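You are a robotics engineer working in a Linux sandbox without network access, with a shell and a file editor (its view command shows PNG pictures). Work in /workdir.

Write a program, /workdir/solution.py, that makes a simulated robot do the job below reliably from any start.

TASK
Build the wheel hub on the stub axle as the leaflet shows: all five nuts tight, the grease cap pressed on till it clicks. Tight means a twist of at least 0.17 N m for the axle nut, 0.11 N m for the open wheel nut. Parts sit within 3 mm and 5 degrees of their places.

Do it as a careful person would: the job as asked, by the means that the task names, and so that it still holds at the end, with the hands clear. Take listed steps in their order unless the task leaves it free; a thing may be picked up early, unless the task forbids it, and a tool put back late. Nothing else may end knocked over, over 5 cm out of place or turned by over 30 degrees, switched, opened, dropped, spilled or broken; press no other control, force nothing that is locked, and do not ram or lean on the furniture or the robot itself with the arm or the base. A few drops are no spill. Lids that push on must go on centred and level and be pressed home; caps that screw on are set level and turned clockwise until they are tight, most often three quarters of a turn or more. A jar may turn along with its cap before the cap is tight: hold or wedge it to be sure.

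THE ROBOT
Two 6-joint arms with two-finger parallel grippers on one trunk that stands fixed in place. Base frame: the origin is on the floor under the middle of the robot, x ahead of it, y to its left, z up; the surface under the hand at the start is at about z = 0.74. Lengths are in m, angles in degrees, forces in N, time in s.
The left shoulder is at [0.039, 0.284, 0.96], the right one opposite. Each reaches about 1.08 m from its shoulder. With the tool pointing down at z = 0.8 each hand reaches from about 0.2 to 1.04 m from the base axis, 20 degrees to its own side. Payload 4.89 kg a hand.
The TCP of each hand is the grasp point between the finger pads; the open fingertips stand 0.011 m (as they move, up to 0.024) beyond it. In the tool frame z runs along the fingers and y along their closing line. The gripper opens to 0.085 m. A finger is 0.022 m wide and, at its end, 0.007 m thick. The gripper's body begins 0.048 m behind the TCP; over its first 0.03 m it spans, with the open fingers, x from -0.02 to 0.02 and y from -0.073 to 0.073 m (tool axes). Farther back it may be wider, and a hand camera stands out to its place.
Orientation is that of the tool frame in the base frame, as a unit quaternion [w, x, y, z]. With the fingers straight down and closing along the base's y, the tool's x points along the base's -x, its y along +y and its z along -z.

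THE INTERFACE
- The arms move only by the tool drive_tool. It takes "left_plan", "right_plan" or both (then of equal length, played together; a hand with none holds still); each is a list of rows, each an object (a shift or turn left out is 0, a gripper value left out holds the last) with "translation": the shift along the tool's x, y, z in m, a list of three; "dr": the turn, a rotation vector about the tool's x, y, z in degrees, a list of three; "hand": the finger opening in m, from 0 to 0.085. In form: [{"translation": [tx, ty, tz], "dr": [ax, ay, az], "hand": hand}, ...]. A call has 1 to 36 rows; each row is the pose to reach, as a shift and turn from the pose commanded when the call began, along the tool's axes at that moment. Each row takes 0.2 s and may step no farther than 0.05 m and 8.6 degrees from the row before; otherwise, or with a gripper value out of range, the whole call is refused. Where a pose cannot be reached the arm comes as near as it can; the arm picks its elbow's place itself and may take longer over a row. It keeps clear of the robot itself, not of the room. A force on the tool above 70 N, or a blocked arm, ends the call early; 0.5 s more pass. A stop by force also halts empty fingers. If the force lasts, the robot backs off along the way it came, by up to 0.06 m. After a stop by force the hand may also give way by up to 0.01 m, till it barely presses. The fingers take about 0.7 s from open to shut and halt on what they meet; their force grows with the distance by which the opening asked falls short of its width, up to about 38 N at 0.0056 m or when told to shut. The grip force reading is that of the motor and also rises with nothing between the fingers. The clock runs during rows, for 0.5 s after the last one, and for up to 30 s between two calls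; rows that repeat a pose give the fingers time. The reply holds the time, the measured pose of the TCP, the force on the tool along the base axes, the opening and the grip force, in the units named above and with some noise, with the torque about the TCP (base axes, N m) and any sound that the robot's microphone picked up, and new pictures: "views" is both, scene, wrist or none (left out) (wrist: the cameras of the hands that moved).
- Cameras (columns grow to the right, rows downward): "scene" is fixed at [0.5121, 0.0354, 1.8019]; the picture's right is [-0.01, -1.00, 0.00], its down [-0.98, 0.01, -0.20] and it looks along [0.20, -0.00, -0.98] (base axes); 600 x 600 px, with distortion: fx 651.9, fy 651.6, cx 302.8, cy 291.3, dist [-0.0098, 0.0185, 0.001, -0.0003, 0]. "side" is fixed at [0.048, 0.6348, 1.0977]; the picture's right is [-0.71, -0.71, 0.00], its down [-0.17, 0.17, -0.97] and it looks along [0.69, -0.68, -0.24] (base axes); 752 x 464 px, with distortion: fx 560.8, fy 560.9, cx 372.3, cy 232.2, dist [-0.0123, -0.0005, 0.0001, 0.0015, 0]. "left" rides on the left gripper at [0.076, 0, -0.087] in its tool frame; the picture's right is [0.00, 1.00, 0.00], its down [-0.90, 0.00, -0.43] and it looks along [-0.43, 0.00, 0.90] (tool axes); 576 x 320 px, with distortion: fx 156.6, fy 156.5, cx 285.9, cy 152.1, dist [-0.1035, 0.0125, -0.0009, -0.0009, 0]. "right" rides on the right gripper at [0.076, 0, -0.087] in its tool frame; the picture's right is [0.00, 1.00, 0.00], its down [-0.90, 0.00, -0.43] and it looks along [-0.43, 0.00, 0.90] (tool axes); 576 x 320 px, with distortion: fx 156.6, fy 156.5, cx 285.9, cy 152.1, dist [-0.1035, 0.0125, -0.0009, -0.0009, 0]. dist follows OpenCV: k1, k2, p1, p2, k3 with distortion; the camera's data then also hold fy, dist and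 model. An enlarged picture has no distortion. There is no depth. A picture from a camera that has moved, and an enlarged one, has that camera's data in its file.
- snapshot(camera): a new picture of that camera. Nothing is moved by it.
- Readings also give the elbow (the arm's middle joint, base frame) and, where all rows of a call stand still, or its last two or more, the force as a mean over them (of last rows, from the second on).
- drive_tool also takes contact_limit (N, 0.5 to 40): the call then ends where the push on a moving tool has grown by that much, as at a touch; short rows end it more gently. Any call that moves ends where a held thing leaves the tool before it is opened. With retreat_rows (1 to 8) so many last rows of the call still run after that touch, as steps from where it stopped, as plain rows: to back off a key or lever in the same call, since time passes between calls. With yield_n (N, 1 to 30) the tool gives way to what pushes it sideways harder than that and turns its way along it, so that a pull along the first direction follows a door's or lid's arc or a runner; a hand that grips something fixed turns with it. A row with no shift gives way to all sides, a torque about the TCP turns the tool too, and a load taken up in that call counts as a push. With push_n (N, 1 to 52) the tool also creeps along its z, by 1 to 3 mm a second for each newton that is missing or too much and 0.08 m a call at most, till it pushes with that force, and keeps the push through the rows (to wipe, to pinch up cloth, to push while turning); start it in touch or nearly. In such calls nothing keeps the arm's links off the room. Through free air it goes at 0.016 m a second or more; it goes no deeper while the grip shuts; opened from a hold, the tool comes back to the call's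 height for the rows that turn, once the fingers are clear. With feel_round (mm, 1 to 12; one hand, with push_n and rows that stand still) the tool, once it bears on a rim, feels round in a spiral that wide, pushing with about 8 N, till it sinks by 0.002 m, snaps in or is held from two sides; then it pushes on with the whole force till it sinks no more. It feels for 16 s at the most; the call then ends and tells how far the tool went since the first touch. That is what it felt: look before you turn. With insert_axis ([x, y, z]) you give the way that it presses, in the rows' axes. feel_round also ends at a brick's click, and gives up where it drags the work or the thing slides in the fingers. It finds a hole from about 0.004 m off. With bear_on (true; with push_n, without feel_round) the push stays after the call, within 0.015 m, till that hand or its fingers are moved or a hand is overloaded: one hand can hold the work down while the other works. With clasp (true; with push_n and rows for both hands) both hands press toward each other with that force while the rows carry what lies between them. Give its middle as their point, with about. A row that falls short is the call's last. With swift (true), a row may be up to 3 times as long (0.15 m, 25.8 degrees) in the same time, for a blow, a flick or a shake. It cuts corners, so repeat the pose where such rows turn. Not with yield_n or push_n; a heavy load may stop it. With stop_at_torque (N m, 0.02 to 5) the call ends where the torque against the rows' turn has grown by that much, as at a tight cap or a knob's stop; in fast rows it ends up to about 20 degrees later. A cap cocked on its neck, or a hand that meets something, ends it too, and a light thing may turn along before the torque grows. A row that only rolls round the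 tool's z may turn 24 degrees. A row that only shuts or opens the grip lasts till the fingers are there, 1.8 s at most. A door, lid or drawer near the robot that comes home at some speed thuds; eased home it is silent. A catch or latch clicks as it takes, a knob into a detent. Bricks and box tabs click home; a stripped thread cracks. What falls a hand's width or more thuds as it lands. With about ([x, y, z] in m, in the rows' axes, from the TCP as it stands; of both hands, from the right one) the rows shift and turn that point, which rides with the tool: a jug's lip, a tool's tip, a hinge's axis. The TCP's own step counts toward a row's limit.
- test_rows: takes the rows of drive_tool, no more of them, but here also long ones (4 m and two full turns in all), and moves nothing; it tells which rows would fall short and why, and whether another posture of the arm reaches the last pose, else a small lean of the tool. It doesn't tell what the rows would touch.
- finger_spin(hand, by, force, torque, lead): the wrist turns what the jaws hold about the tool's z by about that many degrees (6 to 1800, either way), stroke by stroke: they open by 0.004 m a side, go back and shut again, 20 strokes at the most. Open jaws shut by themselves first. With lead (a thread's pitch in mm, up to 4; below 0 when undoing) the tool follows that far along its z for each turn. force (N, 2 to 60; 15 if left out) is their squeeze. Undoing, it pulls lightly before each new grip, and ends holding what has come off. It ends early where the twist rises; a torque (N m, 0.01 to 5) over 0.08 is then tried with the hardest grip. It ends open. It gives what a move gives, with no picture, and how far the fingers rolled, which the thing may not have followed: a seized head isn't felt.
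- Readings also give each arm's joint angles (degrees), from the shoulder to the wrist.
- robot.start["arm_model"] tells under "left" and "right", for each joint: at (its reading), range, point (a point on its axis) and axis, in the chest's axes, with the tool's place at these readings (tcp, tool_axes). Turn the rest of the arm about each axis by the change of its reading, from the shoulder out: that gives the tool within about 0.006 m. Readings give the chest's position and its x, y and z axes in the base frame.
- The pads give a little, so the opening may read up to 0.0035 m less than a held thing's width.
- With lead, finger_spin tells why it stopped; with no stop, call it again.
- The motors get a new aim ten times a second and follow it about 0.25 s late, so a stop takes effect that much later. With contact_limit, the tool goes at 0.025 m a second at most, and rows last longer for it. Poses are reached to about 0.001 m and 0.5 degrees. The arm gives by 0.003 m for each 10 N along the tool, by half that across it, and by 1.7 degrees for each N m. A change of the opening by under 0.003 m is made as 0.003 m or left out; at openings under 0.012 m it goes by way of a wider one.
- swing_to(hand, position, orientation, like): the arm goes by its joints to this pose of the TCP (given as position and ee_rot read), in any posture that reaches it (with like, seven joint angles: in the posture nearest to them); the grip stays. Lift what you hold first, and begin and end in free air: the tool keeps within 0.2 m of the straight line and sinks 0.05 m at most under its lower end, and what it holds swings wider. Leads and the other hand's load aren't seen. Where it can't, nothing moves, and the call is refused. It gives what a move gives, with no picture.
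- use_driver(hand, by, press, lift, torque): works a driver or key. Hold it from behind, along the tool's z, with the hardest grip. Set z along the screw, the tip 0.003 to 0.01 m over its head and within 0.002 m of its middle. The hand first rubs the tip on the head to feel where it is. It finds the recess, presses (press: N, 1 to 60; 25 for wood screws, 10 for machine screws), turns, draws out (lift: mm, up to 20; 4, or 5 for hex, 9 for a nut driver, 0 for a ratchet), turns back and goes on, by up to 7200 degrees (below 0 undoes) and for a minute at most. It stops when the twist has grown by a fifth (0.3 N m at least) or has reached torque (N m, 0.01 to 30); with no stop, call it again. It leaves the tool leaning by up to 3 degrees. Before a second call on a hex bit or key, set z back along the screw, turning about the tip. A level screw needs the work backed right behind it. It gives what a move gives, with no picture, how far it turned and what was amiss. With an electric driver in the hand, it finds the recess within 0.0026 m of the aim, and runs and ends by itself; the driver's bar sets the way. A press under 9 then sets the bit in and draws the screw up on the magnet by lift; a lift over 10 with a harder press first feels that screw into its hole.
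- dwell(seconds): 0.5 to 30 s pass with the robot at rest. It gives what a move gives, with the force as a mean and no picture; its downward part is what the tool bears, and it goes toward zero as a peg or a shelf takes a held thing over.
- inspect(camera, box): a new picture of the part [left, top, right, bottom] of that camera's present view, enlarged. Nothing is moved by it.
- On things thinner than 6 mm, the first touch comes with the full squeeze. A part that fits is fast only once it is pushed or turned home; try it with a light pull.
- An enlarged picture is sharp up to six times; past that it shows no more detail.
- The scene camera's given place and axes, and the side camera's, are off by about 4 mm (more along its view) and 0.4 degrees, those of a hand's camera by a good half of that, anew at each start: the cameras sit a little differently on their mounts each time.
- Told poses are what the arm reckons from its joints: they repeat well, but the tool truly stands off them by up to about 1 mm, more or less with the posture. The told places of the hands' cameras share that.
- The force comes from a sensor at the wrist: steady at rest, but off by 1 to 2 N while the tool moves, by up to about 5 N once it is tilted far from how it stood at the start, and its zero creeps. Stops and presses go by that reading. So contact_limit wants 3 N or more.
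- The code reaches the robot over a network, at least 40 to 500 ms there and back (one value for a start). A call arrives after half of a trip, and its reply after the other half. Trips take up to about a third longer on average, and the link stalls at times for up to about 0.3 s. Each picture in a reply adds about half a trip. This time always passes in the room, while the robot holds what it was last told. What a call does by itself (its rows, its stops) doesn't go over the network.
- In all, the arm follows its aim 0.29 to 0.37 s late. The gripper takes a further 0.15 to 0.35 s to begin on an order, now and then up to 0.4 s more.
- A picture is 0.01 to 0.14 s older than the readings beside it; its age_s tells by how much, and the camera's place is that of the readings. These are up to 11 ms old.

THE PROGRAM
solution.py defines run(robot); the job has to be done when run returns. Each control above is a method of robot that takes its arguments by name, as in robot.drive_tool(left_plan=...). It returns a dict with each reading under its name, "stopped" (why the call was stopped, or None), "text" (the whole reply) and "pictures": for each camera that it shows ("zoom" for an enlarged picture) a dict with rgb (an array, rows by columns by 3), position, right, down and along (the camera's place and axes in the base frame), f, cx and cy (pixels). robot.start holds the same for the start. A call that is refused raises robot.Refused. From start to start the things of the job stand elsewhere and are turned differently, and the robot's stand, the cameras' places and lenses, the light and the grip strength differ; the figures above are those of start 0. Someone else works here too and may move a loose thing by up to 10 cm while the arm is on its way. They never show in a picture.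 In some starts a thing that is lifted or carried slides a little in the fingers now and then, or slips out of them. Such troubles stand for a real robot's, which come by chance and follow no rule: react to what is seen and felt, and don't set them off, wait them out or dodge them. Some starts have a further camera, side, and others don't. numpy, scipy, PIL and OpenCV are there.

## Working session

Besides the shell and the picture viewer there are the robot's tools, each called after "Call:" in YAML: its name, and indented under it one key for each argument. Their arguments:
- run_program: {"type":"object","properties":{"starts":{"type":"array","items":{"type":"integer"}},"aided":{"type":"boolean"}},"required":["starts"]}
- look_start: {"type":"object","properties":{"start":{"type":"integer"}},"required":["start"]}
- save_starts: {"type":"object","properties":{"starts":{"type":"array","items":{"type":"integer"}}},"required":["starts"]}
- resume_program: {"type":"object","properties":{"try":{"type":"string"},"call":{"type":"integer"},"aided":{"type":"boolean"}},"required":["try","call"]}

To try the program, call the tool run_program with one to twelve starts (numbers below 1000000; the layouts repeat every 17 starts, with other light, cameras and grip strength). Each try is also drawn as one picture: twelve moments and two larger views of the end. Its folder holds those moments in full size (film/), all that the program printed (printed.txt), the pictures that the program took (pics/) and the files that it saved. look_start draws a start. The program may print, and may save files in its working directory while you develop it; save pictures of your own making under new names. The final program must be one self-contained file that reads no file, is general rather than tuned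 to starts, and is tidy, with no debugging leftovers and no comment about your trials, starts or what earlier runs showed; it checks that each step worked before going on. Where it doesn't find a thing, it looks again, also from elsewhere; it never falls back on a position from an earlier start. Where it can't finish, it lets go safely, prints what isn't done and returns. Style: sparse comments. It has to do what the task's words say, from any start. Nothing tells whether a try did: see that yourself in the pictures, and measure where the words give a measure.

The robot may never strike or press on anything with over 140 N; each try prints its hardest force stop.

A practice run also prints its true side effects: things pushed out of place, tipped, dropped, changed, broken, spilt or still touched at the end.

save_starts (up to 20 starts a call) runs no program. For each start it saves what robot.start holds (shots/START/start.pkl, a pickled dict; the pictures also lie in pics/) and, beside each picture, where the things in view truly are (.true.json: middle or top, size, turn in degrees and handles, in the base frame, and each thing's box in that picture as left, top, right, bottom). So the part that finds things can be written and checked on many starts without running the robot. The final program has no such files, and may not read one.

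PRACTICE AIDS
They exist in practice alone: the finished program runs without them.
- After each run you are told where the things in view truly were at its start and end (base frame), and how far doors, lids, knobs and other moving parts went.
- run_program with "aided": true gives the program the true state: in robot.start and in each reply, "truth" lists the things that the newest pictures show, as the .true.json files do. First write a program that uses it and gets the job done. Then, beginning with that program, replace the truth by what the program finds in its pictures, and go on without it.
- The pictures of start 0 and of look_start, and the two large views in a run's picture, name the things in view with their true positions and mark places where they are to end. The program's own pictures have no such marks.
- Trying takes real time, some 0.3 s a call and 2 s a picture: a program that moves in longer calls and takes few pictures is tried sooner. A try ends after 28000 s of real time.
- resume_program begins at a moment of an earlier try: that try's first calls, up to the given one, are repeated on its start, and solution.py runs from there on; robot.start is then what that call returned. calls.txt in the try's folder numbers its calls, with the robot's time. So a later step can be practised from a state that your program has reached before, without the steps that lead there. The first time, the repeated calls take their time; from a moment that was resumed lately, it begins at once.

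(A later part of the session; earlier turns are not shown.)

View /tmp/m0.png

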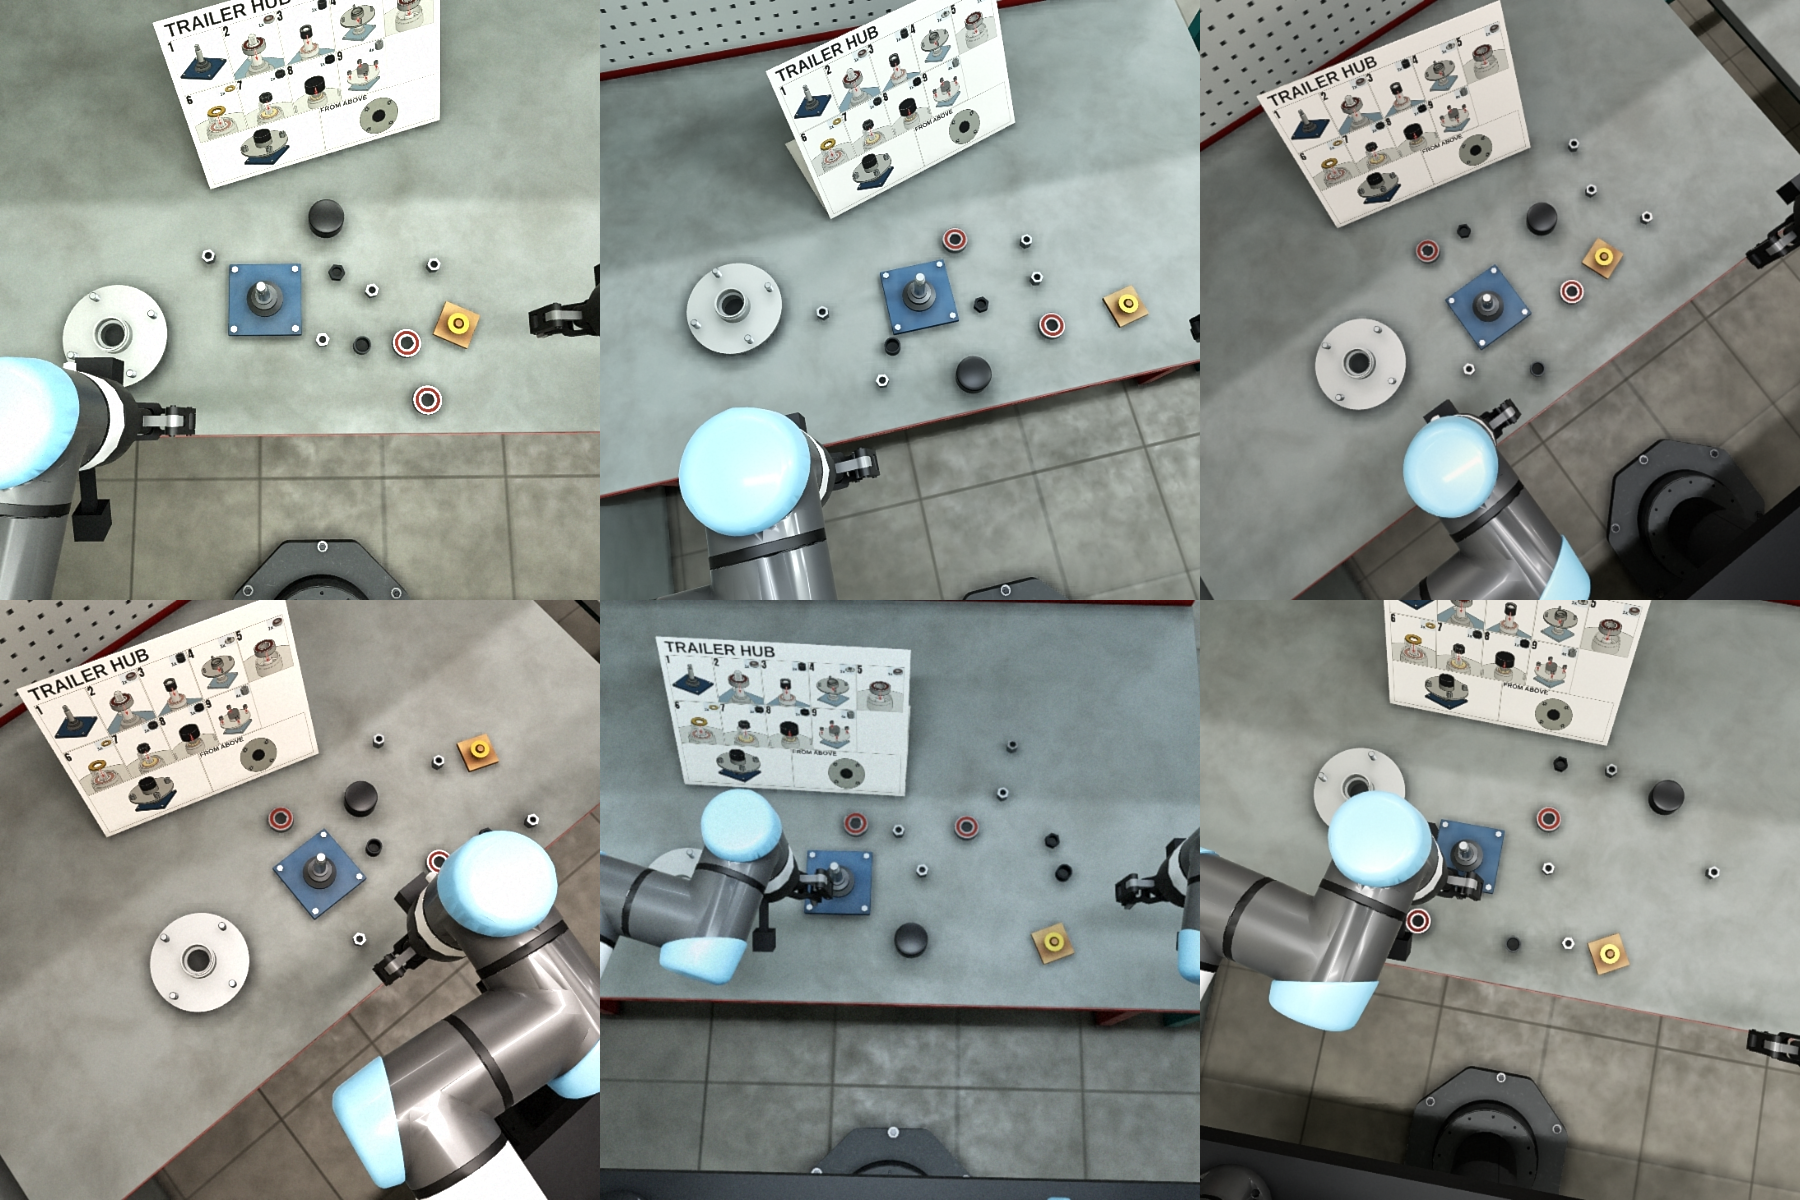

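View /tmp/m1.png

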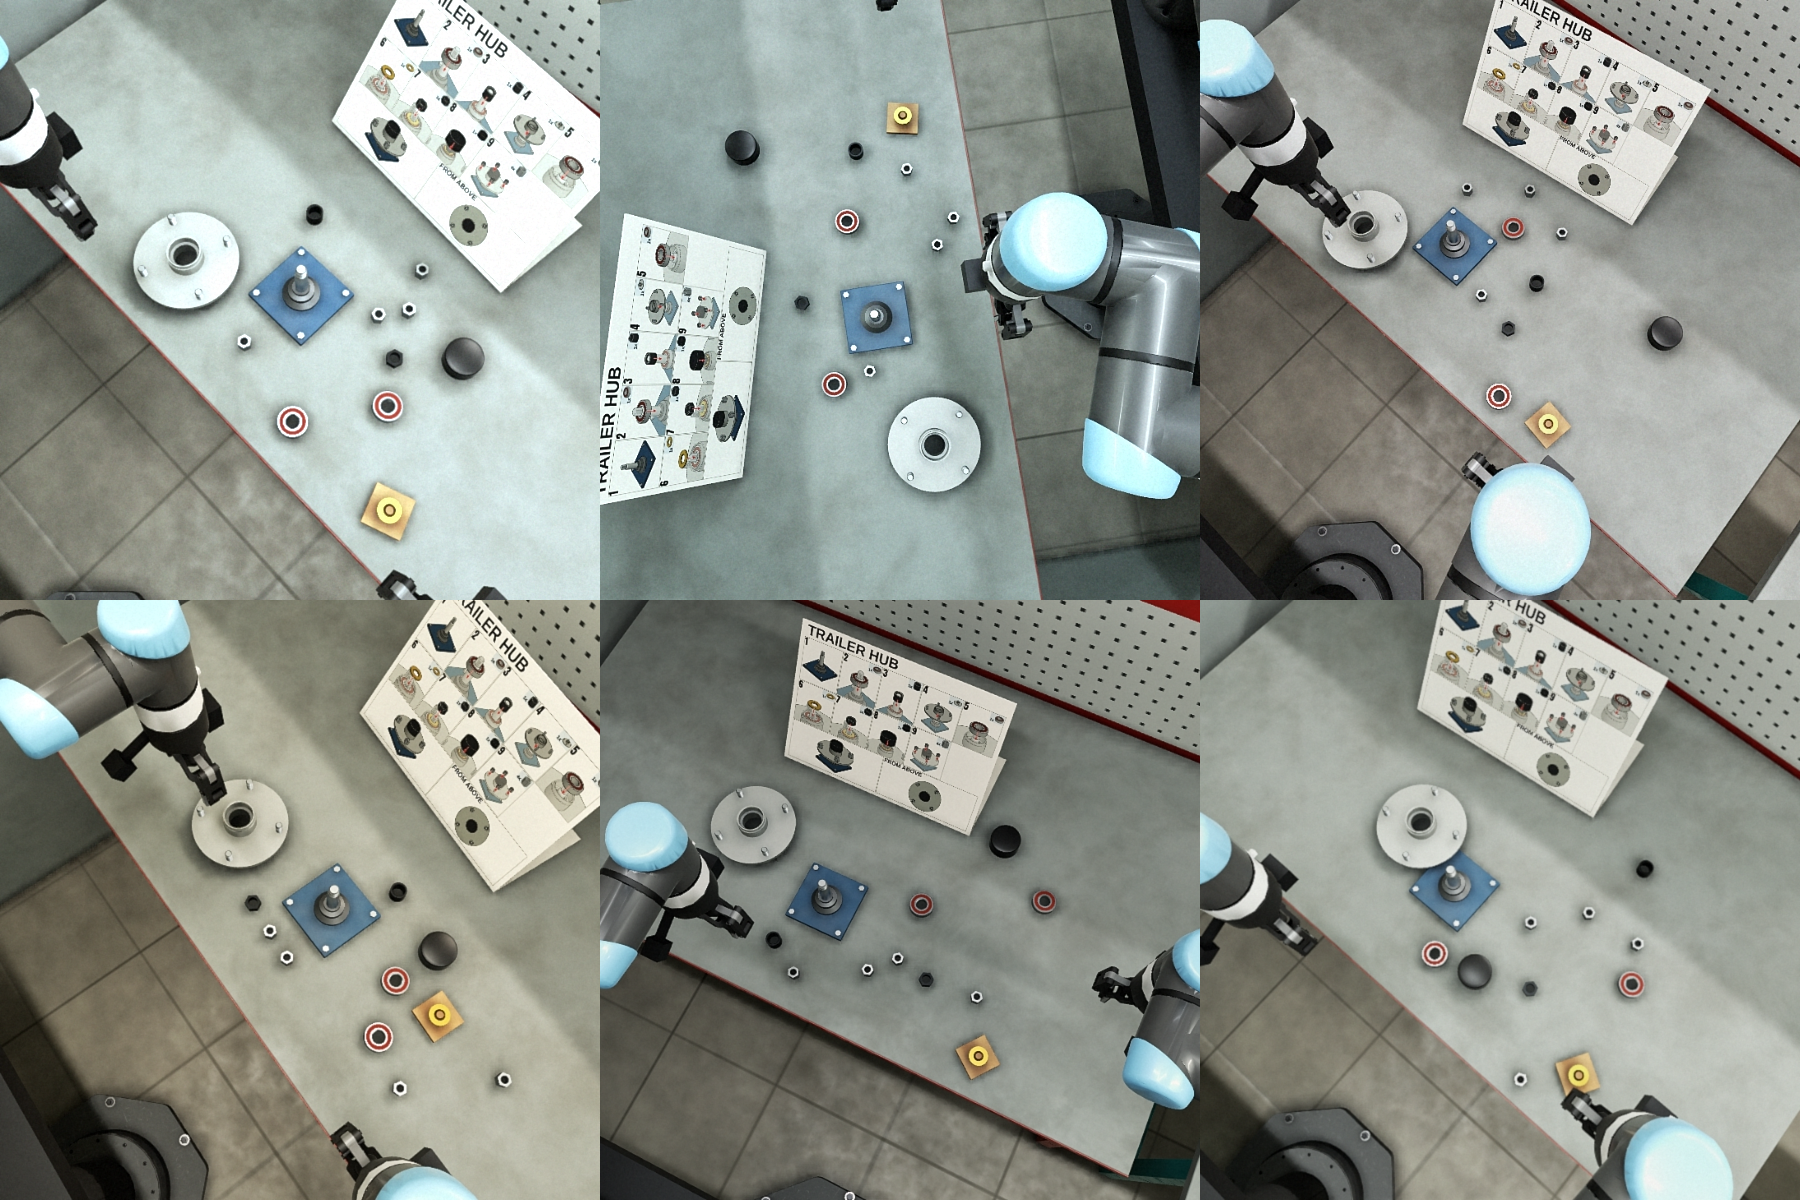

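View /tmp/m2.png

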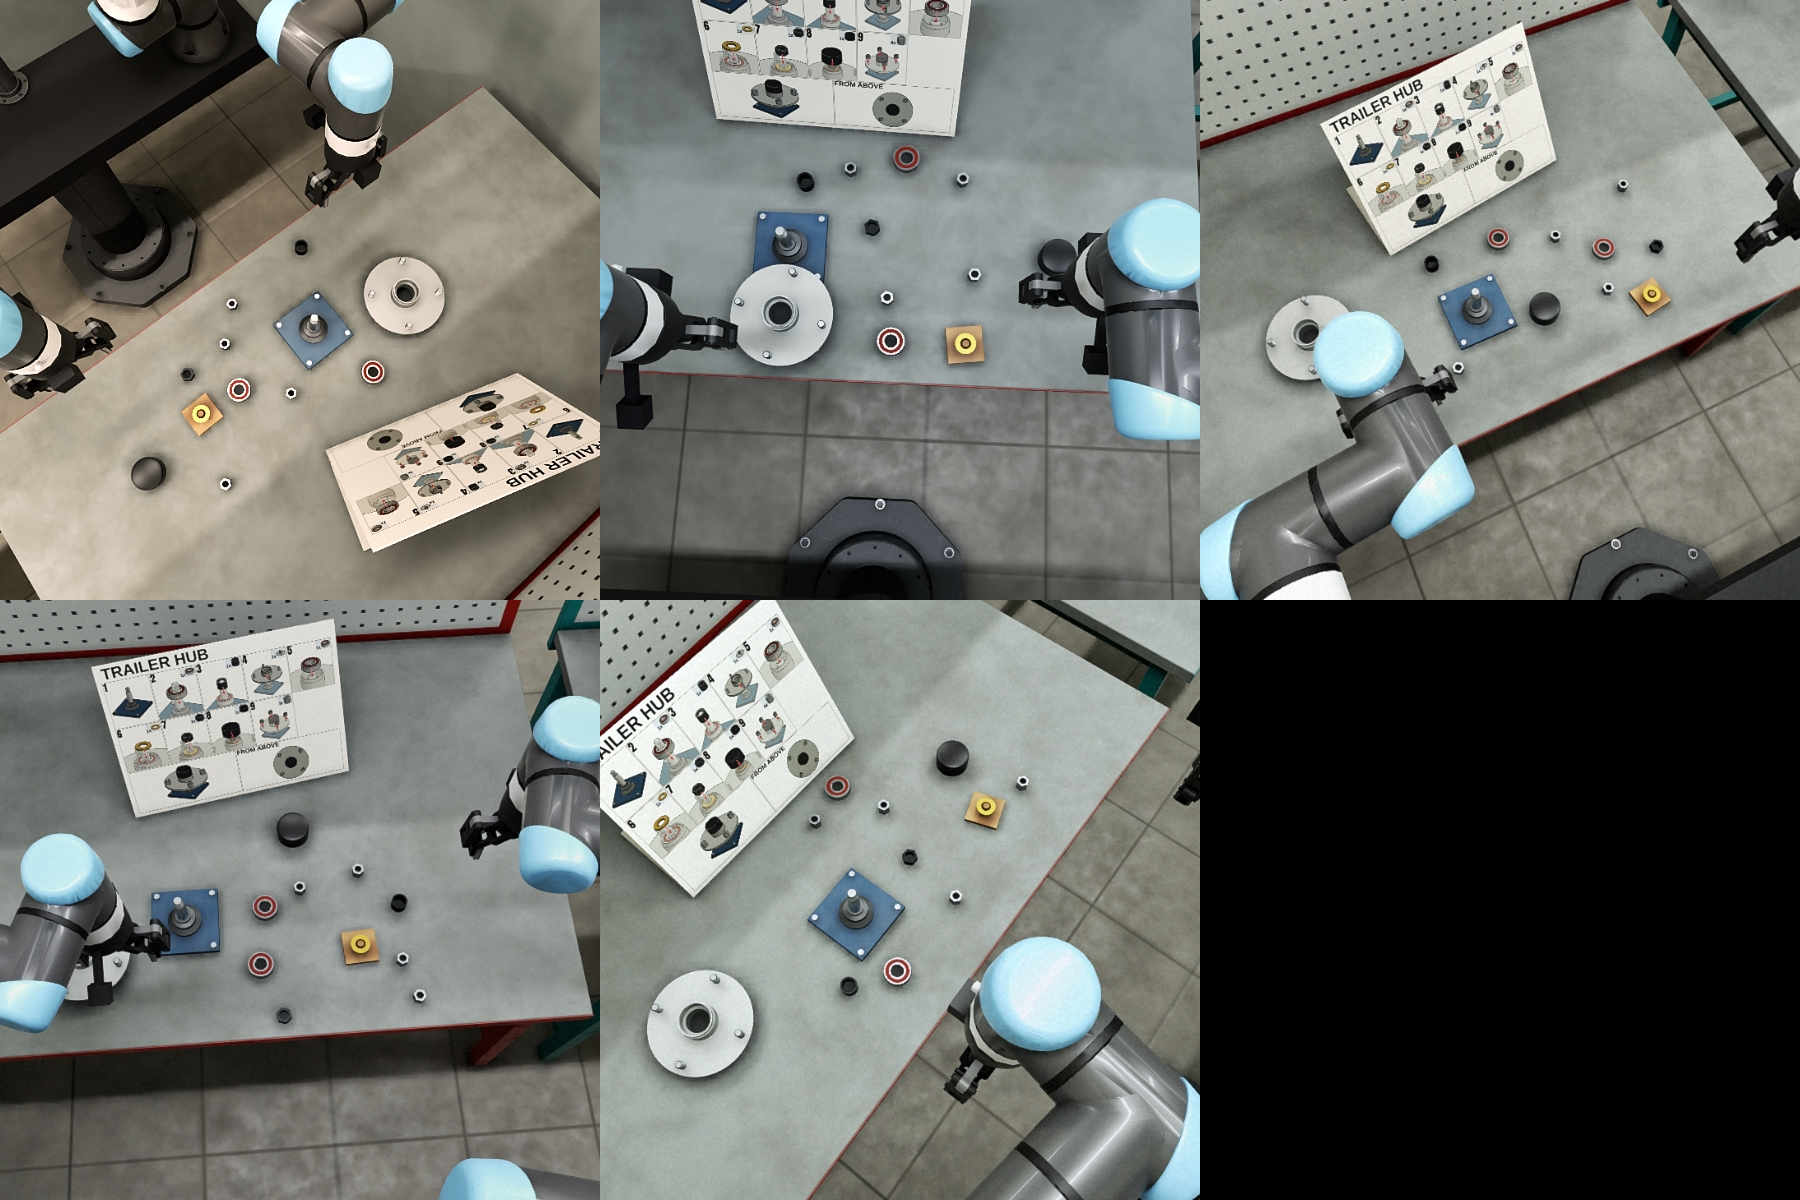

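```bash
cd /workdir; python3 -c "
import json,glob,pickle,numpy as np
for i in range(17):
    th={}
    for f in glob.glob(f'shots/{i}/pics/*.true.json'):
        for t in json.load(open(f))['things']:
            th[(t['name'],tuple(t['centre']))]=t
    d=pickle.load(open(f'shots/{i}/start.pkl','rb'))
    print(i,len(th), 'L',d['left_position'],d['left_ee_rot'],'R',d['right_position'],d['right_ee_rot'],d['chest position'],list(d['pictures']))
    p=d['pictures']
    print('   scene',p['scene']['position'],p['scene']['f'],'hand f',p['left']['f'],p['left']['cx'],p['left']['cy'],p['left']['dist'],p['left']['rgb'].shape, p['right']['f'], 'side', p['side']['position'] if 'side' in p else None)
    print('   ',' '.join(f\"{k[0].split()[-2][:3]}{k[0].split()[-1][:3]}({k[1][0]:.3f},{k[1][1]:.3f},{k[1][2]:.3f})\" for k in sorted(th)))
    if i in (0,1,2,5,9): print('   ',{k[0]:(tuple(v['size']),v['foot_top_z']) for k,v in th.items()})
"
cat > solution.py <<'E'
import numpy as np, cv2
def run(robot):
    r=robot.inspect(camera='scene', box=[50,30,190,130])
    r=robot.inspect(camera='scene', box=[170,30,320,130])
    r=robot.inspect(camera='scene', box=[60,95,200,200])
    r=robot.inspect(camera='scene', box=[170,95,320,200])
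    print(r['text']); print({k:(v if k!='rgb' else v.shape) for k,v in r['pictures']['zoom'].items()})
    r=robot.inspect(camera='scene', box=[190,235,290,335])
    r=robot.inspect(camera='right', box=[330,90,430,190])
    print(r['text']); print({k:(v if k!='rgb' else v.shape) for k,v in r['pictures']['zoom'].items()})
    r=robot.inspect(camera='right', box=[0,0,576,320])
    print(r['text']); print({k:(v if k!='rgb' else v.shape) for k,v in r['pictures']['zoom'].items()})
    r=robot.inspect(camera='scene', box=[0,0,600,600])
    print(r['text']); print({k:(v if k!='rgb' else v.shape) for k,v in r['pictures']['zoom'].items()})
    print(dir(robot))
E
```

```text
0 12 L [0.5185, 0.2129, 1.1365] [0.0, 0.0, 1.0, 0.0] R [0.6239, -0.2906, 1.0458] [0.0, 0.0, 1.0, 0.0] [-0.0001, 0.0, 0.9601] ['scene', 'right', 'left', 'side']
   scene [0.5121 0.0354 1.8019] 651.9 hand f 156.6 285.9 152.1 [-0.1035  0.0125 -0.0009 -0.0009  0.    ] (320, 576, 3) 156.6 side [0.048  0.6348 1.0977]
    axlnut(0.764,-0.020,0.747) grecap(0.857,-0.003,0.756) whenut(0.651,0.006,0.749) whenut(0.732,-0.076,0.749) whenut(0.774,-0.180,0.749) whenut(0.793,0.194,0.749) seabea(0.553,-0.160,0.747) seabea(0.645,-0.131,0.747) spatub(0.641,-0.058,0.751) thrwas(0.675,-0.215,0.759) waspeg(0.675,-0.215,0.751) whehub(0.659,0.341,0.766)
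    {'sealed bearing': ((0.047, 0.046, 0.014), [0.74, 0.754]), 'spacer tube': ((0.028, 0.028, 0.022), [0.74, 0.762]), 'wheel hub': ((0.168, 0.168, 0.052), [0.74, 0.792]), 'thrust washer': ((0.034, 0.034, 0.004), [0.757, 0.76]), 'axle nut': ((0.024, 0.028, 0.014), [0.74, 0.754]), 'grease cap': ((0.06, 0.06, 0.032), [0.74, 0.772]), 'open wheel nut': ((0.019, 0.022, 0.019), [0.74, 0.759]), 'washer peg': ((0.06, 0.06, 0.023), [0.74, 0.763])}
1 12 L [0.5248, 0.293, 1.1254] [0.0, 0.0, 1.0, 0.0] R [0.6007, -0.2585, 1.0386] [0.001, 0.0, 1.0, 0.0] [-0.0, 0.0, 0.9599] ['scene', 'right', 'left', 'side']
   scene [0.4801 0.2005 1.8015] 613.0 hand f 156.6 285.9 152.1 [-0.1035  0.0125 -0.0009 -0.0009  0.    ] (320, 576, 3) 156.6 side [ 0.8797 -1.0187  1.4378]
    axlnut(0.780,-0.006,0.747) grecap(0.659,0.041,0.756) whenut(0.683,0.196,0.749) whenut(0.806,-0.116,0.749) whenut(0.826,0.275,0.749) whenut(0.881,-0.118,0.749) seabea(0.714,-0.118,0.747) seabea(0.912,0.010,0.747) spatub(0.738,0.166,0.751) thrwas(0.721,-0.260,0.759) waspeg(0.721,-0.260,0.751) whehub(0.866,0.425,0.766)
    {'sealed bearing': ((0.047, 0.046, 0.014), [0.74, 0.754]), 'spacer tube': ((0.028, 0.028, 0.022), [0.74, 0.762]), 'wheel hub': ((0.168, 0.168, 0.052), [0.74, 0.792]), 'thrust washer': ((0.034, 0.034, 0.004), [0.757, 0.76]), 'axle nut': ((0.024, 0.028, 0.014), [0.74, 0.754]), 'grease cap': ((0.06, 0.06, 0.032), [0.74, 0.772]), 'open wheel nut': ((0.019, 0.022, 0.019), [0.74, 0.759]), 'washer peg': ((0.06, 0.06, 0.023), [0.74, 0.763])}
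2 12 L [0.5969, 0.296, 1.0761] [0.0, 0.0, 1.0, 0.0] R [0.5656, -0.1964, 1.0999] [-0.001, 0.001, 1.0, -0.001] [0.0, 0.0002, 0.9599] ['scene', 'right', 'left', 'side']
   scene [0.6185 0.2271 1.8439] 574.8 hand f 156.6 285.9 152.1 [-0.1035  0.0125 -0.0009 -0.0009  0.    ] (320, 576, 3) 156.6 side [-0.0973 -0.79    1.1451]
    axlnut(0.921,0.100,0.747) grecap(0.848,-0.037,0.756) whenut(0.694,0.249,0.749) whenut(0.729,-0.206,0.749) whenut(0.838,-0.152,0.749) whenut(0.936,-0.184,0.749) seabea(0.698,0.003,0.747) seabea(0.928,0.181,0.747) spatub(0.619,0.144,0.751) thrwas(0.716,-0.088,0.759) waspeg(0.716,-0.088,0.751) whehub(0.821,0.406,0.766)
    {'sealed bearing': ((0.047, 0.046, 0.014), [0.74, 0.754]), 'spacer tube': ((0.028, 0.028, 0.022), [0.74, 0.762]), 'wheel hub': ((0.168, 0.168, 0.052), [0.74, 0.792]), 'thrust washer': ((0.034, 0.034, 0.004), [0.757, 0.76]), 'axle nut': ((0.024, 0.028, 0.014), [0.74, 0.754]), 'grease cap': ((0.06, 0.06, 0.032), [0.74, 0.772]), 'open wheel nut': ((0.019, 0.022, 0.019), [0.74, 0.759]), 'washer peg': ((0.06, 0.06, 0.023), [0.74, 0.763])}
3 12 L [0.5145, 0.223, 1.0927] [0.0, 0.0, 1.0, 0.0] R [0.54, -0.15, 1.1078] [0.001, 0.0, 1.0, 0.001] [0.0002, -0.0001, 0.96] ['scene', 'right', 'left', 'side']
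   scene [0.5151 0.3985 1.792 ] 606.2 hand f 156.6 285.9 152.1 [-0.1035  0.0125 -0.0009 -0.0009  0.    ] (320, 576, 3) 156.6 side [ 0.1689 -0.4927  1.2183]
    axlnut(0.585,-0.080,0.747) grecap(0.781,0.054,0.756) whenut(0.554,-0.162,0.749) whenut(0.584,0.222,0.749) whenut(0.747,-0.107,0.749) whenut(0.850,-0.049,0.749) seabea(0.601,0.021,0.747) seabea(0.843,0.190,0.747) spatub(0.695,0.095,0.751) thrwas(0.716,-0.181,0.759) waspeg(0.716,-0.181,0.751) whehub(0.724,0.459,0.766)
4 12 L [0.5417, 0.144, 1.1217] [0.0, -0.001, 1.0, 0.0] R [0.56, -0.3846, 1.0721] [0.001, 0.0, 1.0, -0.001] [-0.0, -0.0001, 0.96] ['scene', 'right', 'left', 'side']
   scene [ 0.2614 -0.0299  2.167 ] 802.4 hand f 156.6 285.9 152.1 [-0.1035  0.0125 -0.0009 -0.0009  0.    ] (320, 576, 3) 156.6 side [ 0.2253 -0.7556  1.1373]
    axlnut(0.760,-0.295,0.747) grecap(0.562,-0.035,0.756) whenut(0.694,-0.053,0.749) whenut(0.771,-0.008,0.749) whenut(0.849,-0.203,0.749) whenut(0.949,-0.223,0.749) seabea(0.781,-0.136,0.747) seabea(0.784,0.072,0.747) spatub(0.696,-0.314,0.751) thrwas(0.565,-0.291,0.759) waspeg(0.565,-0.291,0.751) whehub(0.641,0.377,0.766)
5 12 L [0.6191, 0.1625, 1.0932] [0.0, 0.0, 1.0, 0.0] R [0.5037, -0.3394, 1.0421] [0.0, 0.0, 1.0, 0.0] [0.0001, 0.0, 0.96] ['scene', 'right', 'left', 'side']
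   scene [0.5432 0.0518 1.8426] 599.4 hand f 156.6 285.9 152.1 [-0.1035  0.0125 -0.0009 -0.0009  0.    ] (320, 576, 3) 156.6 side [-0.0307 -0.9595  1.1378]
    axlnut(0.924,0.010,0.747) grecap(0.894,-0.193,0.756) whenut(0.596,-0.060,0.749) whenut(0.723,-0.001,0.749) whenut(0.771,-0.299,0.749) whenut(0.928,-0.085,0.749) seabea(0.586,0.214,0.747) seabea(0.816,0.014,0.747) spatub(0.576,0.037,0.751) thrwas(0.591,-0.136,0.759) waspeg(0.591,-0.136,0.751) whehub(0.800,0.366,0.766)
    {'sealed bearing': ((0.047, 0.046, 0.014), [0.74, 0.754]), 'spacer tube': ((0.028, 0.028, 0.022), [0.74, 0.762]), 'wheel hub': ((0.168, 0.168, 0.052), [0.74, 0.792]), 'thrust washer': ((0.034, 0.034, 0.004), [0.757, 0.76]), 'axle nut': ((0.024, 0.028, 0.014), [0.74, 0.754]), 'grease cap': ((0.06, 0.06, 0.032), [0.74, 0.772]), 'open wheel nut': ((0.019, 0.022, 0.019), [0.74, 0.759]), 'washer peg': ((0.06, 0.06, 0.023), [0.74, 0.763])}
6 12 L [0.6138, 0.3469, 1.0472] [0.001, 0.001, 1.0, 0.0] R [0.584, -0.2696, 1.0551] [0.0, 0.0, 1.0, 0.0] [0.0, 0.0002, 0.9601] ['scene', 'right', 'left', 'side']
   scene [ 0.5415 -0.1307  1.7686] 689.4 hand f 156.6 285.9 152.1 [-0.1035  0.0125 -0.0009 -0.0009  0.    ] (320, 576, 3) 156.6 side [ 0.3021 -0.6536  1.105 ]
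    axlnut(0.847,-0.026,0.747) grecap(0.919,-0.100,0.756) whenut(0.701,0.153,0.749) whenut(0.880,0.038,0.749) whenut(0.920,0.011,0.749) whenut(0.985,0.041,0.749) seabea(0.668,0.014,0.747) seabea(0.785,-0.069,0.747) spatub(0.935,0.234,0.751) thrwas(0.676,-0.171,0.759) waspeg(0.676,-0.171,0.751) whehub(0.728,0.318,0.766)
7 12 L [0.5512, 0.1001, 1.1256] [0.0, 0.0, 1.0, -0.001] R [0.6373, -0.3286, 1.1314] [0.001, 0.001, 1.0, -0.001] [-0.0002, 0.0001, 0.9601] ['scene', 'right', 'left', 'side']
   scene [0.6852 0.1653 1.8838] 602.5 hand f 156.6 285.9 152.1 [-0.1035  0.0125 -0.0009 -0.0009  0.    ] (320, 576, 3) 156.6 side [ 0.0158 -0.6325  1.1095]
    axlnut(0.854,0.052,0.747) grecap(0.926,-0.259,0.756) whenut(0.548,-0.065,0.749) whenut(0.587,-0.018,0.749) whenut(0.621,-0.171,0.749) whenut(0.747,0.196,0.749) seabea(0.748,-0.088,0.747) seabea(0.815,0.211,0.747) spatub(0.712,-0.222,0.751) thrwas(0.613,-0.275,0.759) waspeg(0.613,-0.275,0.751) whehub(0.650,0.344,0.766)
8 12 L [0.6572, 0.3268, 1.0839] [0.0, 0.0, 1.0, 0.001] R [0.5402, -0.1492, 1.1285] [0.0, -0.001, 1.0, 0.0] [-0.0001, -0.0001, 0.96] ['scene', 'right', 'left', 'side']
   scene [ 0.5463 -0.1225  1.8026] 577.4 hand f 156.6 285.9 152.1 [-0.1035  0.0125 -0.0009 -0.0009  0.    ] (320, 576, 3) 156.6 side [0.253  0.879  1.2031]
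    axlnut(0.761,0.058,0.747) grecap(0.945,-0.170,0.756) whenut(0.775,0.139,0.749) whenut(0.927,0.313,0.749) whenut(0.977,0.105,0.749) whenut(1.008,0.214,0.749) seabea(0.653,-0.013,0.747) seabea(0.923,0.186,0.747) spatub(0.864,0.075,0.751) thrwas(0.673,-0.112,0.759) waspeg(0.673,-0.112,0.751) whehub(0.725,0.403,0.766)
9 12 L [0.6215, 0.2956, 1.0325] [-0.001, -0.001, 1.0, -0.002] R [0.5056, -0.2406, 1.0557] [0.0, 0.001, 1.0, 0.0] [-0.0001, -0.0, 0.9601] ['scene', 'right', 'left', 'side']
   scene [ 0.4828 -0.1355  1.7899] 646.6 hand f 156.6 285.9 152.1 [-0.1035  0.0125 -0.0009 -0.0009  0.    ] (320, 576, 3) 156.6 side [ 0.0554 -0.5161  1.2071]
    axlnut(0.620,0.187,0.747) grecap(0.815,-0.063,0.756) whenut(0.610,0.075,0.749) whenut(0.613,0.128,0.749) whenut(0.628,-0.193,0.749) whenut(0.764,-0.278,0.749) seabea(0.651,-0.113,0.747) seabea(0.729,-0.059,0.747) spatub(0.828,0.056,0.751) thrwas(0.748,-0.144,0.759) waspeg(0.748,-0.144,0.751) whehub(0.685,0.317,0.766)
    {'sealed bearing': ((0.047, 0.046, 0.014), [0.74, 0.754]), 'spacer tube': ((0.028, 0.028, 0.022), [0.74, 0.762]), 'wheel hub': ((0.168, 0.168, 0.052), [0.74, 0.792]), 'thrust washer': ((0.034, 0.034, 0.004), [0.757, 0.76]), 'axle nut': ((0.024, 0.028, 0.014), [0.74, 0.754]), 'grease cap': ((0.06, 0.06, 0.032), [0.74, 0.772]), 'open wheel nut': ((0.019, 0.022, 0.019), [0.74, 0.759]), 'washer peg': ((0.06, 0.06, 0.023), [0.74, 0.763])}
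10 12 L [0.5303, 0.2979, 1.1246] [0.0, 0.0, 1.0, 0.0] R [0.6884, -0.3004, 1.0501] [0.0, 0.0, 1.0, -0.001] [-0.0, 0.0001, 0.96] ['scene', 'right', 'left', 'side']
   scene [ 0.3591 -0.0832  2.1346] 752.6 hand f 156.6 285.9 152.1 [-0.1035  0.0125 -0.0009 -0.0009  0.    ] (320, 576, 3) 156.6 side [ 0.1147 -0.5128  1.2246]
    axlnut(0.662,0.011,0.747) grecap(0.981,-0.013,0.756) whenut(0.566,0.239,0.749) whenut(0.630,0.117,0.749) whenut(0.671,-0.087,0.749) whenut(0.674,0.076,0.749) seabea(0.791,0.081,0.747) seabea(0.899,-0.130,0.747) spatub(0.606,0.304,0.751) thrwas(0.573,-0.133,0.759) waspeg(0.573,-0.133,0.751) whehub(0.796,0.452,0.766)
11 12 L [0.5344, 0.1701, 1.0362] [0.001, -0.001, 1.0, 0.0] R [0.6045, -0.3256, 1.0586] [-0.001, 0.0, 1.0, 0.0] [0.0, -0.0001, 0.96] ['scene', 'right', 'left', 'side']
   scene [ 0.5756 -0.1787  1.824 ] 613.0 hand f 156.6 285.9 152.1 [-0.1035  0.0125 -0.0009 -0.0009  0.    ] (320, 576, 3) 156.6 side [0.1347 0.6364 1.2238]
    axlnut(0.717,-0.126,0.747) grecap(0.676,-0.033,0.756) whenut(0.589,-0.211,0.749) whenut(0.808,-0.051,0.749) whenut(0.890,-0.120,0.749) whenut(0.901,-0.221,0.749) seabea(0.654,0.043,0.747) seabea(0.838,-0.256,0.747) spatub(1.025,-0.146,0.751) thrwas(0.657,-0.280,0.759) waspeg(0.657,-0.280,0.751) whehub(0.817,0.223,0.766)
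12 12 L [0.6561, 0.3477, 1.034] [0.001, 0.0, 1.0, 0.0] R [0.642, -0.1567, 1.0344] [0.0, 0.0, 1.0, 0.0] [-0.0, -0.0001, 0.9602] ['scene', 'right', 'left', 'side']
   scene [0.9503 0.0231 1.8514] 545.0 hand f 156.6 285.9 152.1 [-0.1035  0.0125 -0.0009 -0.0009  0.    ] (320, 576, 3) 156.6 side [-0.0503 -0.8758  1.2139]
    axlnut(0.686,-0.057,0.747) grecap(0.797,-0.222,0.756) whenut(0.624,0.100,0.749) whenut(0.683,0.038,0.749) whenut(0.846,0.083,0.749) whenut(0.903,-0.119,0.749) seabea(0.776,0.006,0.747) seabea(0.914,0.240,0.747) spatub(0.613,0.292,0.751) thrwas(0.768,-0.079,0.759) waspeg(0.768,-0.079,0.751) whehub(0.832,0.393,0.766)
13 12 L [0.5234, 0.1994, 1.1005] [0.0, 0.001, 1.0, 0.0] R [0.5981, -0.2556, 1.0303] [0.0, 0.0, 1.0, 0.0] [-0.0, -0.0001, 0.96] ['scene', 'right', 'left', 'side']
   scene [ 0.4529 -0.0536  1.8249] 653.6 hand f 156.6 285.9 152.1 [-0.1035  0.0125 -0.0009 -0.0009  0.    ] (320, 576, 3) 156.6 side [0.3164 0.7364 1.2725]
    axlnut(0.760,0.014,0.747) grecap(0.720,-0.300,0.756) whenut(0.639,-0.018,0.749) whenut(0.685,-0.162,0.749) whenut(0.851,-0.138,0.749) whenut(0.862,0.056,0.749) seabea(0.567,-0.028,0.747) seabea(0.887,-0.040,0.747) spatub(0.835,0.132,0.751) thrwas(0.568,-0.150,0.759) waspeg(0.568,-0.150,0.751) whehub(0.602,0.153,0.766)
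14 12 L [0.577, 0.3294, 1.0465] [0.001, 0.0, 1.0, 0.0] R [0.5811, -0.2542, 1.0513] [0.0, 0.0, 1.0, 0.0] [-0.0, 0.0, 0.9599] ['scene', 'right', 'left', 'side']
   scene [0.3955 0.276  1.827 ] 581.4 hand f 156.6 285.9 152.1 [-0.1035  0.0125 -0.0009 -0.0009  0.    ] (320, 576, 3) 156.6 side [ 0.3065 -0.6655  1.1604]
    axlnut(0.745,-0.244,0.747) grecap(0.717,0.029,0.756) whenut(0.678,0.229,0.749) whenut(0.703,-0.105,0.749) whenut(0.851,-0.063,0.749) whenut(0.900,-0.250,0.749) seabea(0.787,-0.142,0.747) seabea(0.897,0.046,0.747) spatub(0.899,0.193,0.751) thrwas(0.655,-0.176,0.759) waspeg(0.655,-0.176,0.751) whehub(0.849,0.460,0.766)
15 12 L [0.5514, 0.0965, 1.0809] [-0.001, 0.0, 1.0, 0.0] R [0.6521, -0.4364, 1.1224] [0.001, 0.0, 1.0, 0.0] [-0.0, -0.0, 0.96] ['scene', 'right', 'left', 'side']
   scene [ 0.2037 -0.1194  2.1022] 802.4 hand f 156.6 285.9 152.1 [-0.1035  0.0125 -0.0009 -0.0009  0.    ] (320, 576, 3) 156.6 side [0.1467 0.6578 1.1129]
    axlnut(0.535,-0.116,0.747) grecap(0.886,-0.155,0.756) whenut(0.552,-0.352,0.749) whenut(0.620,-0.330,0.749) whenut(0.768,-0.160,0.749) whenut(0.796,-0.269,0.749) seabea(0.629,-0.081,0.747) seabea(0.737,-0.095,0.747) spatub(0.726,-0.337,0.751) thrwas(0.651,-0.259,0.759) waspeg(0.651,-0.259,0.751) whehub(0.668,0.229,0.766)
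16 12 L [0.5251, 0.1964, 1.0751] [0.0, 0.0, 1.0, 0.0] R [0.503, -0.2473, 1.0732] [0.0, 0.0, 1.0, 0.0] [0.0001, -0.0002, 0.9599] ['scene', 'right', 'left', 'side']
   scene [0.5454 0.3232 1.8021] 640.1 hand f 156.6 285.9 152.1 [-0.1035  0.0125 -0.0009 -0.0009  0.    ] (320, 576, 3) 156.6 side [ 0.1054 -0.486   1.1667]
    axlnut(0.810,-0.038,0.747) grecap(0.866,-0.243,0.756) whenut(0.701,-0.025,0.749) whenut(0.734,-0.281,0.749) whenut(0.907,-0.088,0.749) whenut(0.988,0.010,0.749) seabea(0.702,0.138,0.747) seabea(1.000,-0.069,0.747) spatub(0.750,0.206,0.751) thrwas(0.758,-0.196,0.759) waspeg(0.758,-0.196,0.751) whehub(0.899,0.395,0.766)
```

Call:
run_program:
  starts: [4]
  aided: true

```text
start 4: the program ran to its end; ended at 2 s after 8 calls; force stops 0; side effects: none; picture: runs/002_start4/film.png
truly, at the start (base frame, m): sealed bearing middle [0.784, 0.072, 0.747], turned 154.0 degrees; sealed bearing middle [0.781, -0.136, 0.747], turned 26.0 degrees; spacer tube middle [0.696, -0.314, 0.751], turned 90.0 degrees; wheel hub middle [0.641, 0.377, 0.766], turned -52.0 degrees; thrust washer middle [0.565, -0.291, 0.759], turned -68.0 degrees; axle nut middle [0.76, -0.295, 0.747], turned -22.0 degrees; grease cap middle [0.562, -0.035, 0.756], turned 156.0 degrees; open wheel nut middle [0.849, -0.203, 0.749], turned 78.0 degrees; open wheel nut middle [0.694, -0.053, 0.749], turned -48.0 degrees; open wheel nut middle [0.771, -0.008, 0.749], turned -51.0 degrees; open wheel nut middle [0.949, -0.223, 0.749], turned -37.0 degrees; washer peg middle [0.565, -0.291, 0.751], turned -68.0 degrees
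truly, at the end (base frame, m): sealed bearing middle [0.784, 0.072, 0.747], turned 154.0 degrees; sealed bearing middle [0.781, -0.136, 0.747], turned 26.0 degrees; spacer tube middle [0.696, -0.314, 0.751], turned 90.0 degrees; wheel hub middle [0.641, 0.377, 0.766], turned -52.0 degrees; thrust washer middle [0.565, -0.291, 0.759], turned -68.0 degrees; axle nut middle [0.76, -0.295, 0.747], turned -22.0 degrees; grease cap middle [0.562, -0.035, 0.756], turned 156.0 degrees; open wheel nut middle [0.849, -0.203, 0.749], turned 78.0 degrees; open wheel nut middle [0.694, -0.053, 0.749], turned -48.0 degrees; open wheel nut middle [0.771, -0.008, 0.749], turned -51.0 degrees; open wheel nut middle [0.949, -0.223, 0.749], turned -37.0 degrees; washer peg middle [0.565, -0.291, 0.751], turned -68.0 degrees
4.00 times; it has an f, cx and cy of its own
{'position': array([ 0.2614, -0.0299,  2.167 ]), 'right': array([ 0.0204, -0.9998,  0.    ]), 'down': array([-0.9654, -0.0197, -0.2599]), 'along': array([ 0.2598,  0.0053, -0.9656]), 'f': 3205.9, 'cx': 531.1, 'cy': 875.4, 'age_s': 0.039, 'rgb': (600, 600, 3)}
2.85 times; it has an f, cx and cy of its own
{'position': array([ 0.4843, -0.3847,  1.1577]), 'right': array([ 0.0015,  1.    , -0.0025]), 'down': array([ 9.023e-01, -3.000e-04,  4.312e-01]), 'along': array([ 0.4312, -0.003 , -0.9023]), 'f': 446.6, 'cx': -7.4, 'cy': 198.9, 'age_s': 0.031, 'rgb': (320, 576, 3)}
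0.80 times; it has an f, cx and cy of its own
{'position': array([ 0.4843, -0.3848,  1.1577]), 'right': array([ 0.0015,  1.    , -0.0025]), 'down': array([ 9.023e-01, -3.000e-04,  4.312e-01]), 'along': array([ 0.4312, -0.003 , -0.9023]), 'f': 125.5, 'cx': 284.7, 'cy': 152.1, 'age_s': 0.019, 'rgb': (320, 576, 3)}
1.00 times; it has an f, cx and cy of its own
{'position': array([ 0.2614, -0.0299,  2.167 ]), 'right': array([ 0.0204, -0.9998,  0.    ]), 'down': array([-0.9654, -0.0197, -0.2599]), 'along': array([ 0.2598,  0.0053, -0.9656]), 'f': 800.7, 'cx': 302.5, 'cy': 291.7, 'age_s': 0.033, 'rgb': (600, 600, 3)}
['Refused', '__class__', '__delattr__', '__dict__', '__dir__', '__doc__', '__eq__', '__firstlineno__', '__format__', '__ge__', '__getattr__', '__getattribute__', '__getstate__', '__gt__', '__hash__', '__init__', '__init_subclass__', '__le__', '__lt__', '__module__', '__ne__', '__new__', '__reduce__', '__reduce_ex__', '__repr__', '__setattr__', '__sizeof__', '__static_attributes__', '__str__', '__subclasshook__', '__weakref__', '_answer', '_n', 'start']
```

```bash
cd /workdir; find runs | head -50; cat runs/002_start4/calls.txt; python3 -c "
import cv2,glob,numpy as np
fs=sorted(glob.glob('runs/002_start4/pics/*zoom*.png'));print(fs)
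ims=[cv2.imread(f) for f in fs[:4]]
cv2.imwrite('/tmp/a.png',np.vstack([np.hstack(ims[:2]),np.hstack(ims[2:])]))
"
```

```text
runs
runs/002_start4
runs/002_start4/film
runs/002_start4/film/01_0s.png
runs/002_start4/film/03_0s.png
runs/002_start4/film/07_2s.png
runs/002_start4/film/06_2s.png
runs/002_start4/film/09_2s.png
runs/002_start4/film/02_0s.png
runs/002_start4/film/00_0s.png
runs/002_start4/film/04_0s.png
runs/002_start4/film/05_0s.png
runs/002_start4/film/10_2s.png
runs/002_start4/film/11_2s.png
runs/002_start4/film/08_2s.png
runs/002_start4/calls.txt
runs/002_start4/solution.py
runs/002_start4/printed.txt
runs/002_start4/pics
runs/002_start4/pics/007_zoom.json
runs/002_start4/pics/004_zoom.png
runs/002_start4/pics/008_zoom.png
runs/002_start4/pics/000_scene.png
runs/002_start4/pics/003_zoom.json
runs/002_start4/pics/005_zoom.png
runs/002_start4/pics/000_left.json
runs/002_start4/pics/000_left.png
runs/002_start4/pics/002_zoom.json
runs/002_start4/pics/000_scene.json
runs/002_start4/pics/007_zoom.png
runs/002_start4/pics/008_zoom.json
runs/002_start4/pics/000_right.png
runs/002_start4/pics/001_zoom.png
runs/002_start4/pics/001_zoom.json
runs/002_start4/pics/006_zoom.json
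runs/002_start4/pics/006_zoom.png
runs/002_start4/pics/004_zoom.json
runs/002_start4/pics/000_side.json
runs/002_start4/pics/003_zoom.png
runs/002_start4/pics/002_zoom.png
runs/002_start4/pics/005_zoom.json
runs/002_start4/pics/000_right.json
runs/002_start4/pics/000_side.png
runs/002_start4/film.png
1 0.2 s inspect
2 0.5 s inspect
3 0.7 s inspect
4 1.0 s inspect
5 1.4 s inspect
6 1.7 s inspect
7 2.0 s inspect
8 2.3 s inspect
['runs/002_start4/pics/001_zoom.png', 'runs/002_start4/pics/002_zoom.png', 'runs/002_start4/pics/003_zoom.png', 'runs/002_start4/pics/004_zoom.png', 'runs/002_start4/pics/005_zoom.png', 'runs/002_start4/pics/006_zoom.png', 'runs/002_start4/pics/007_zoom.png', 'runs/002_start4/pics/008_zoom.png']
```

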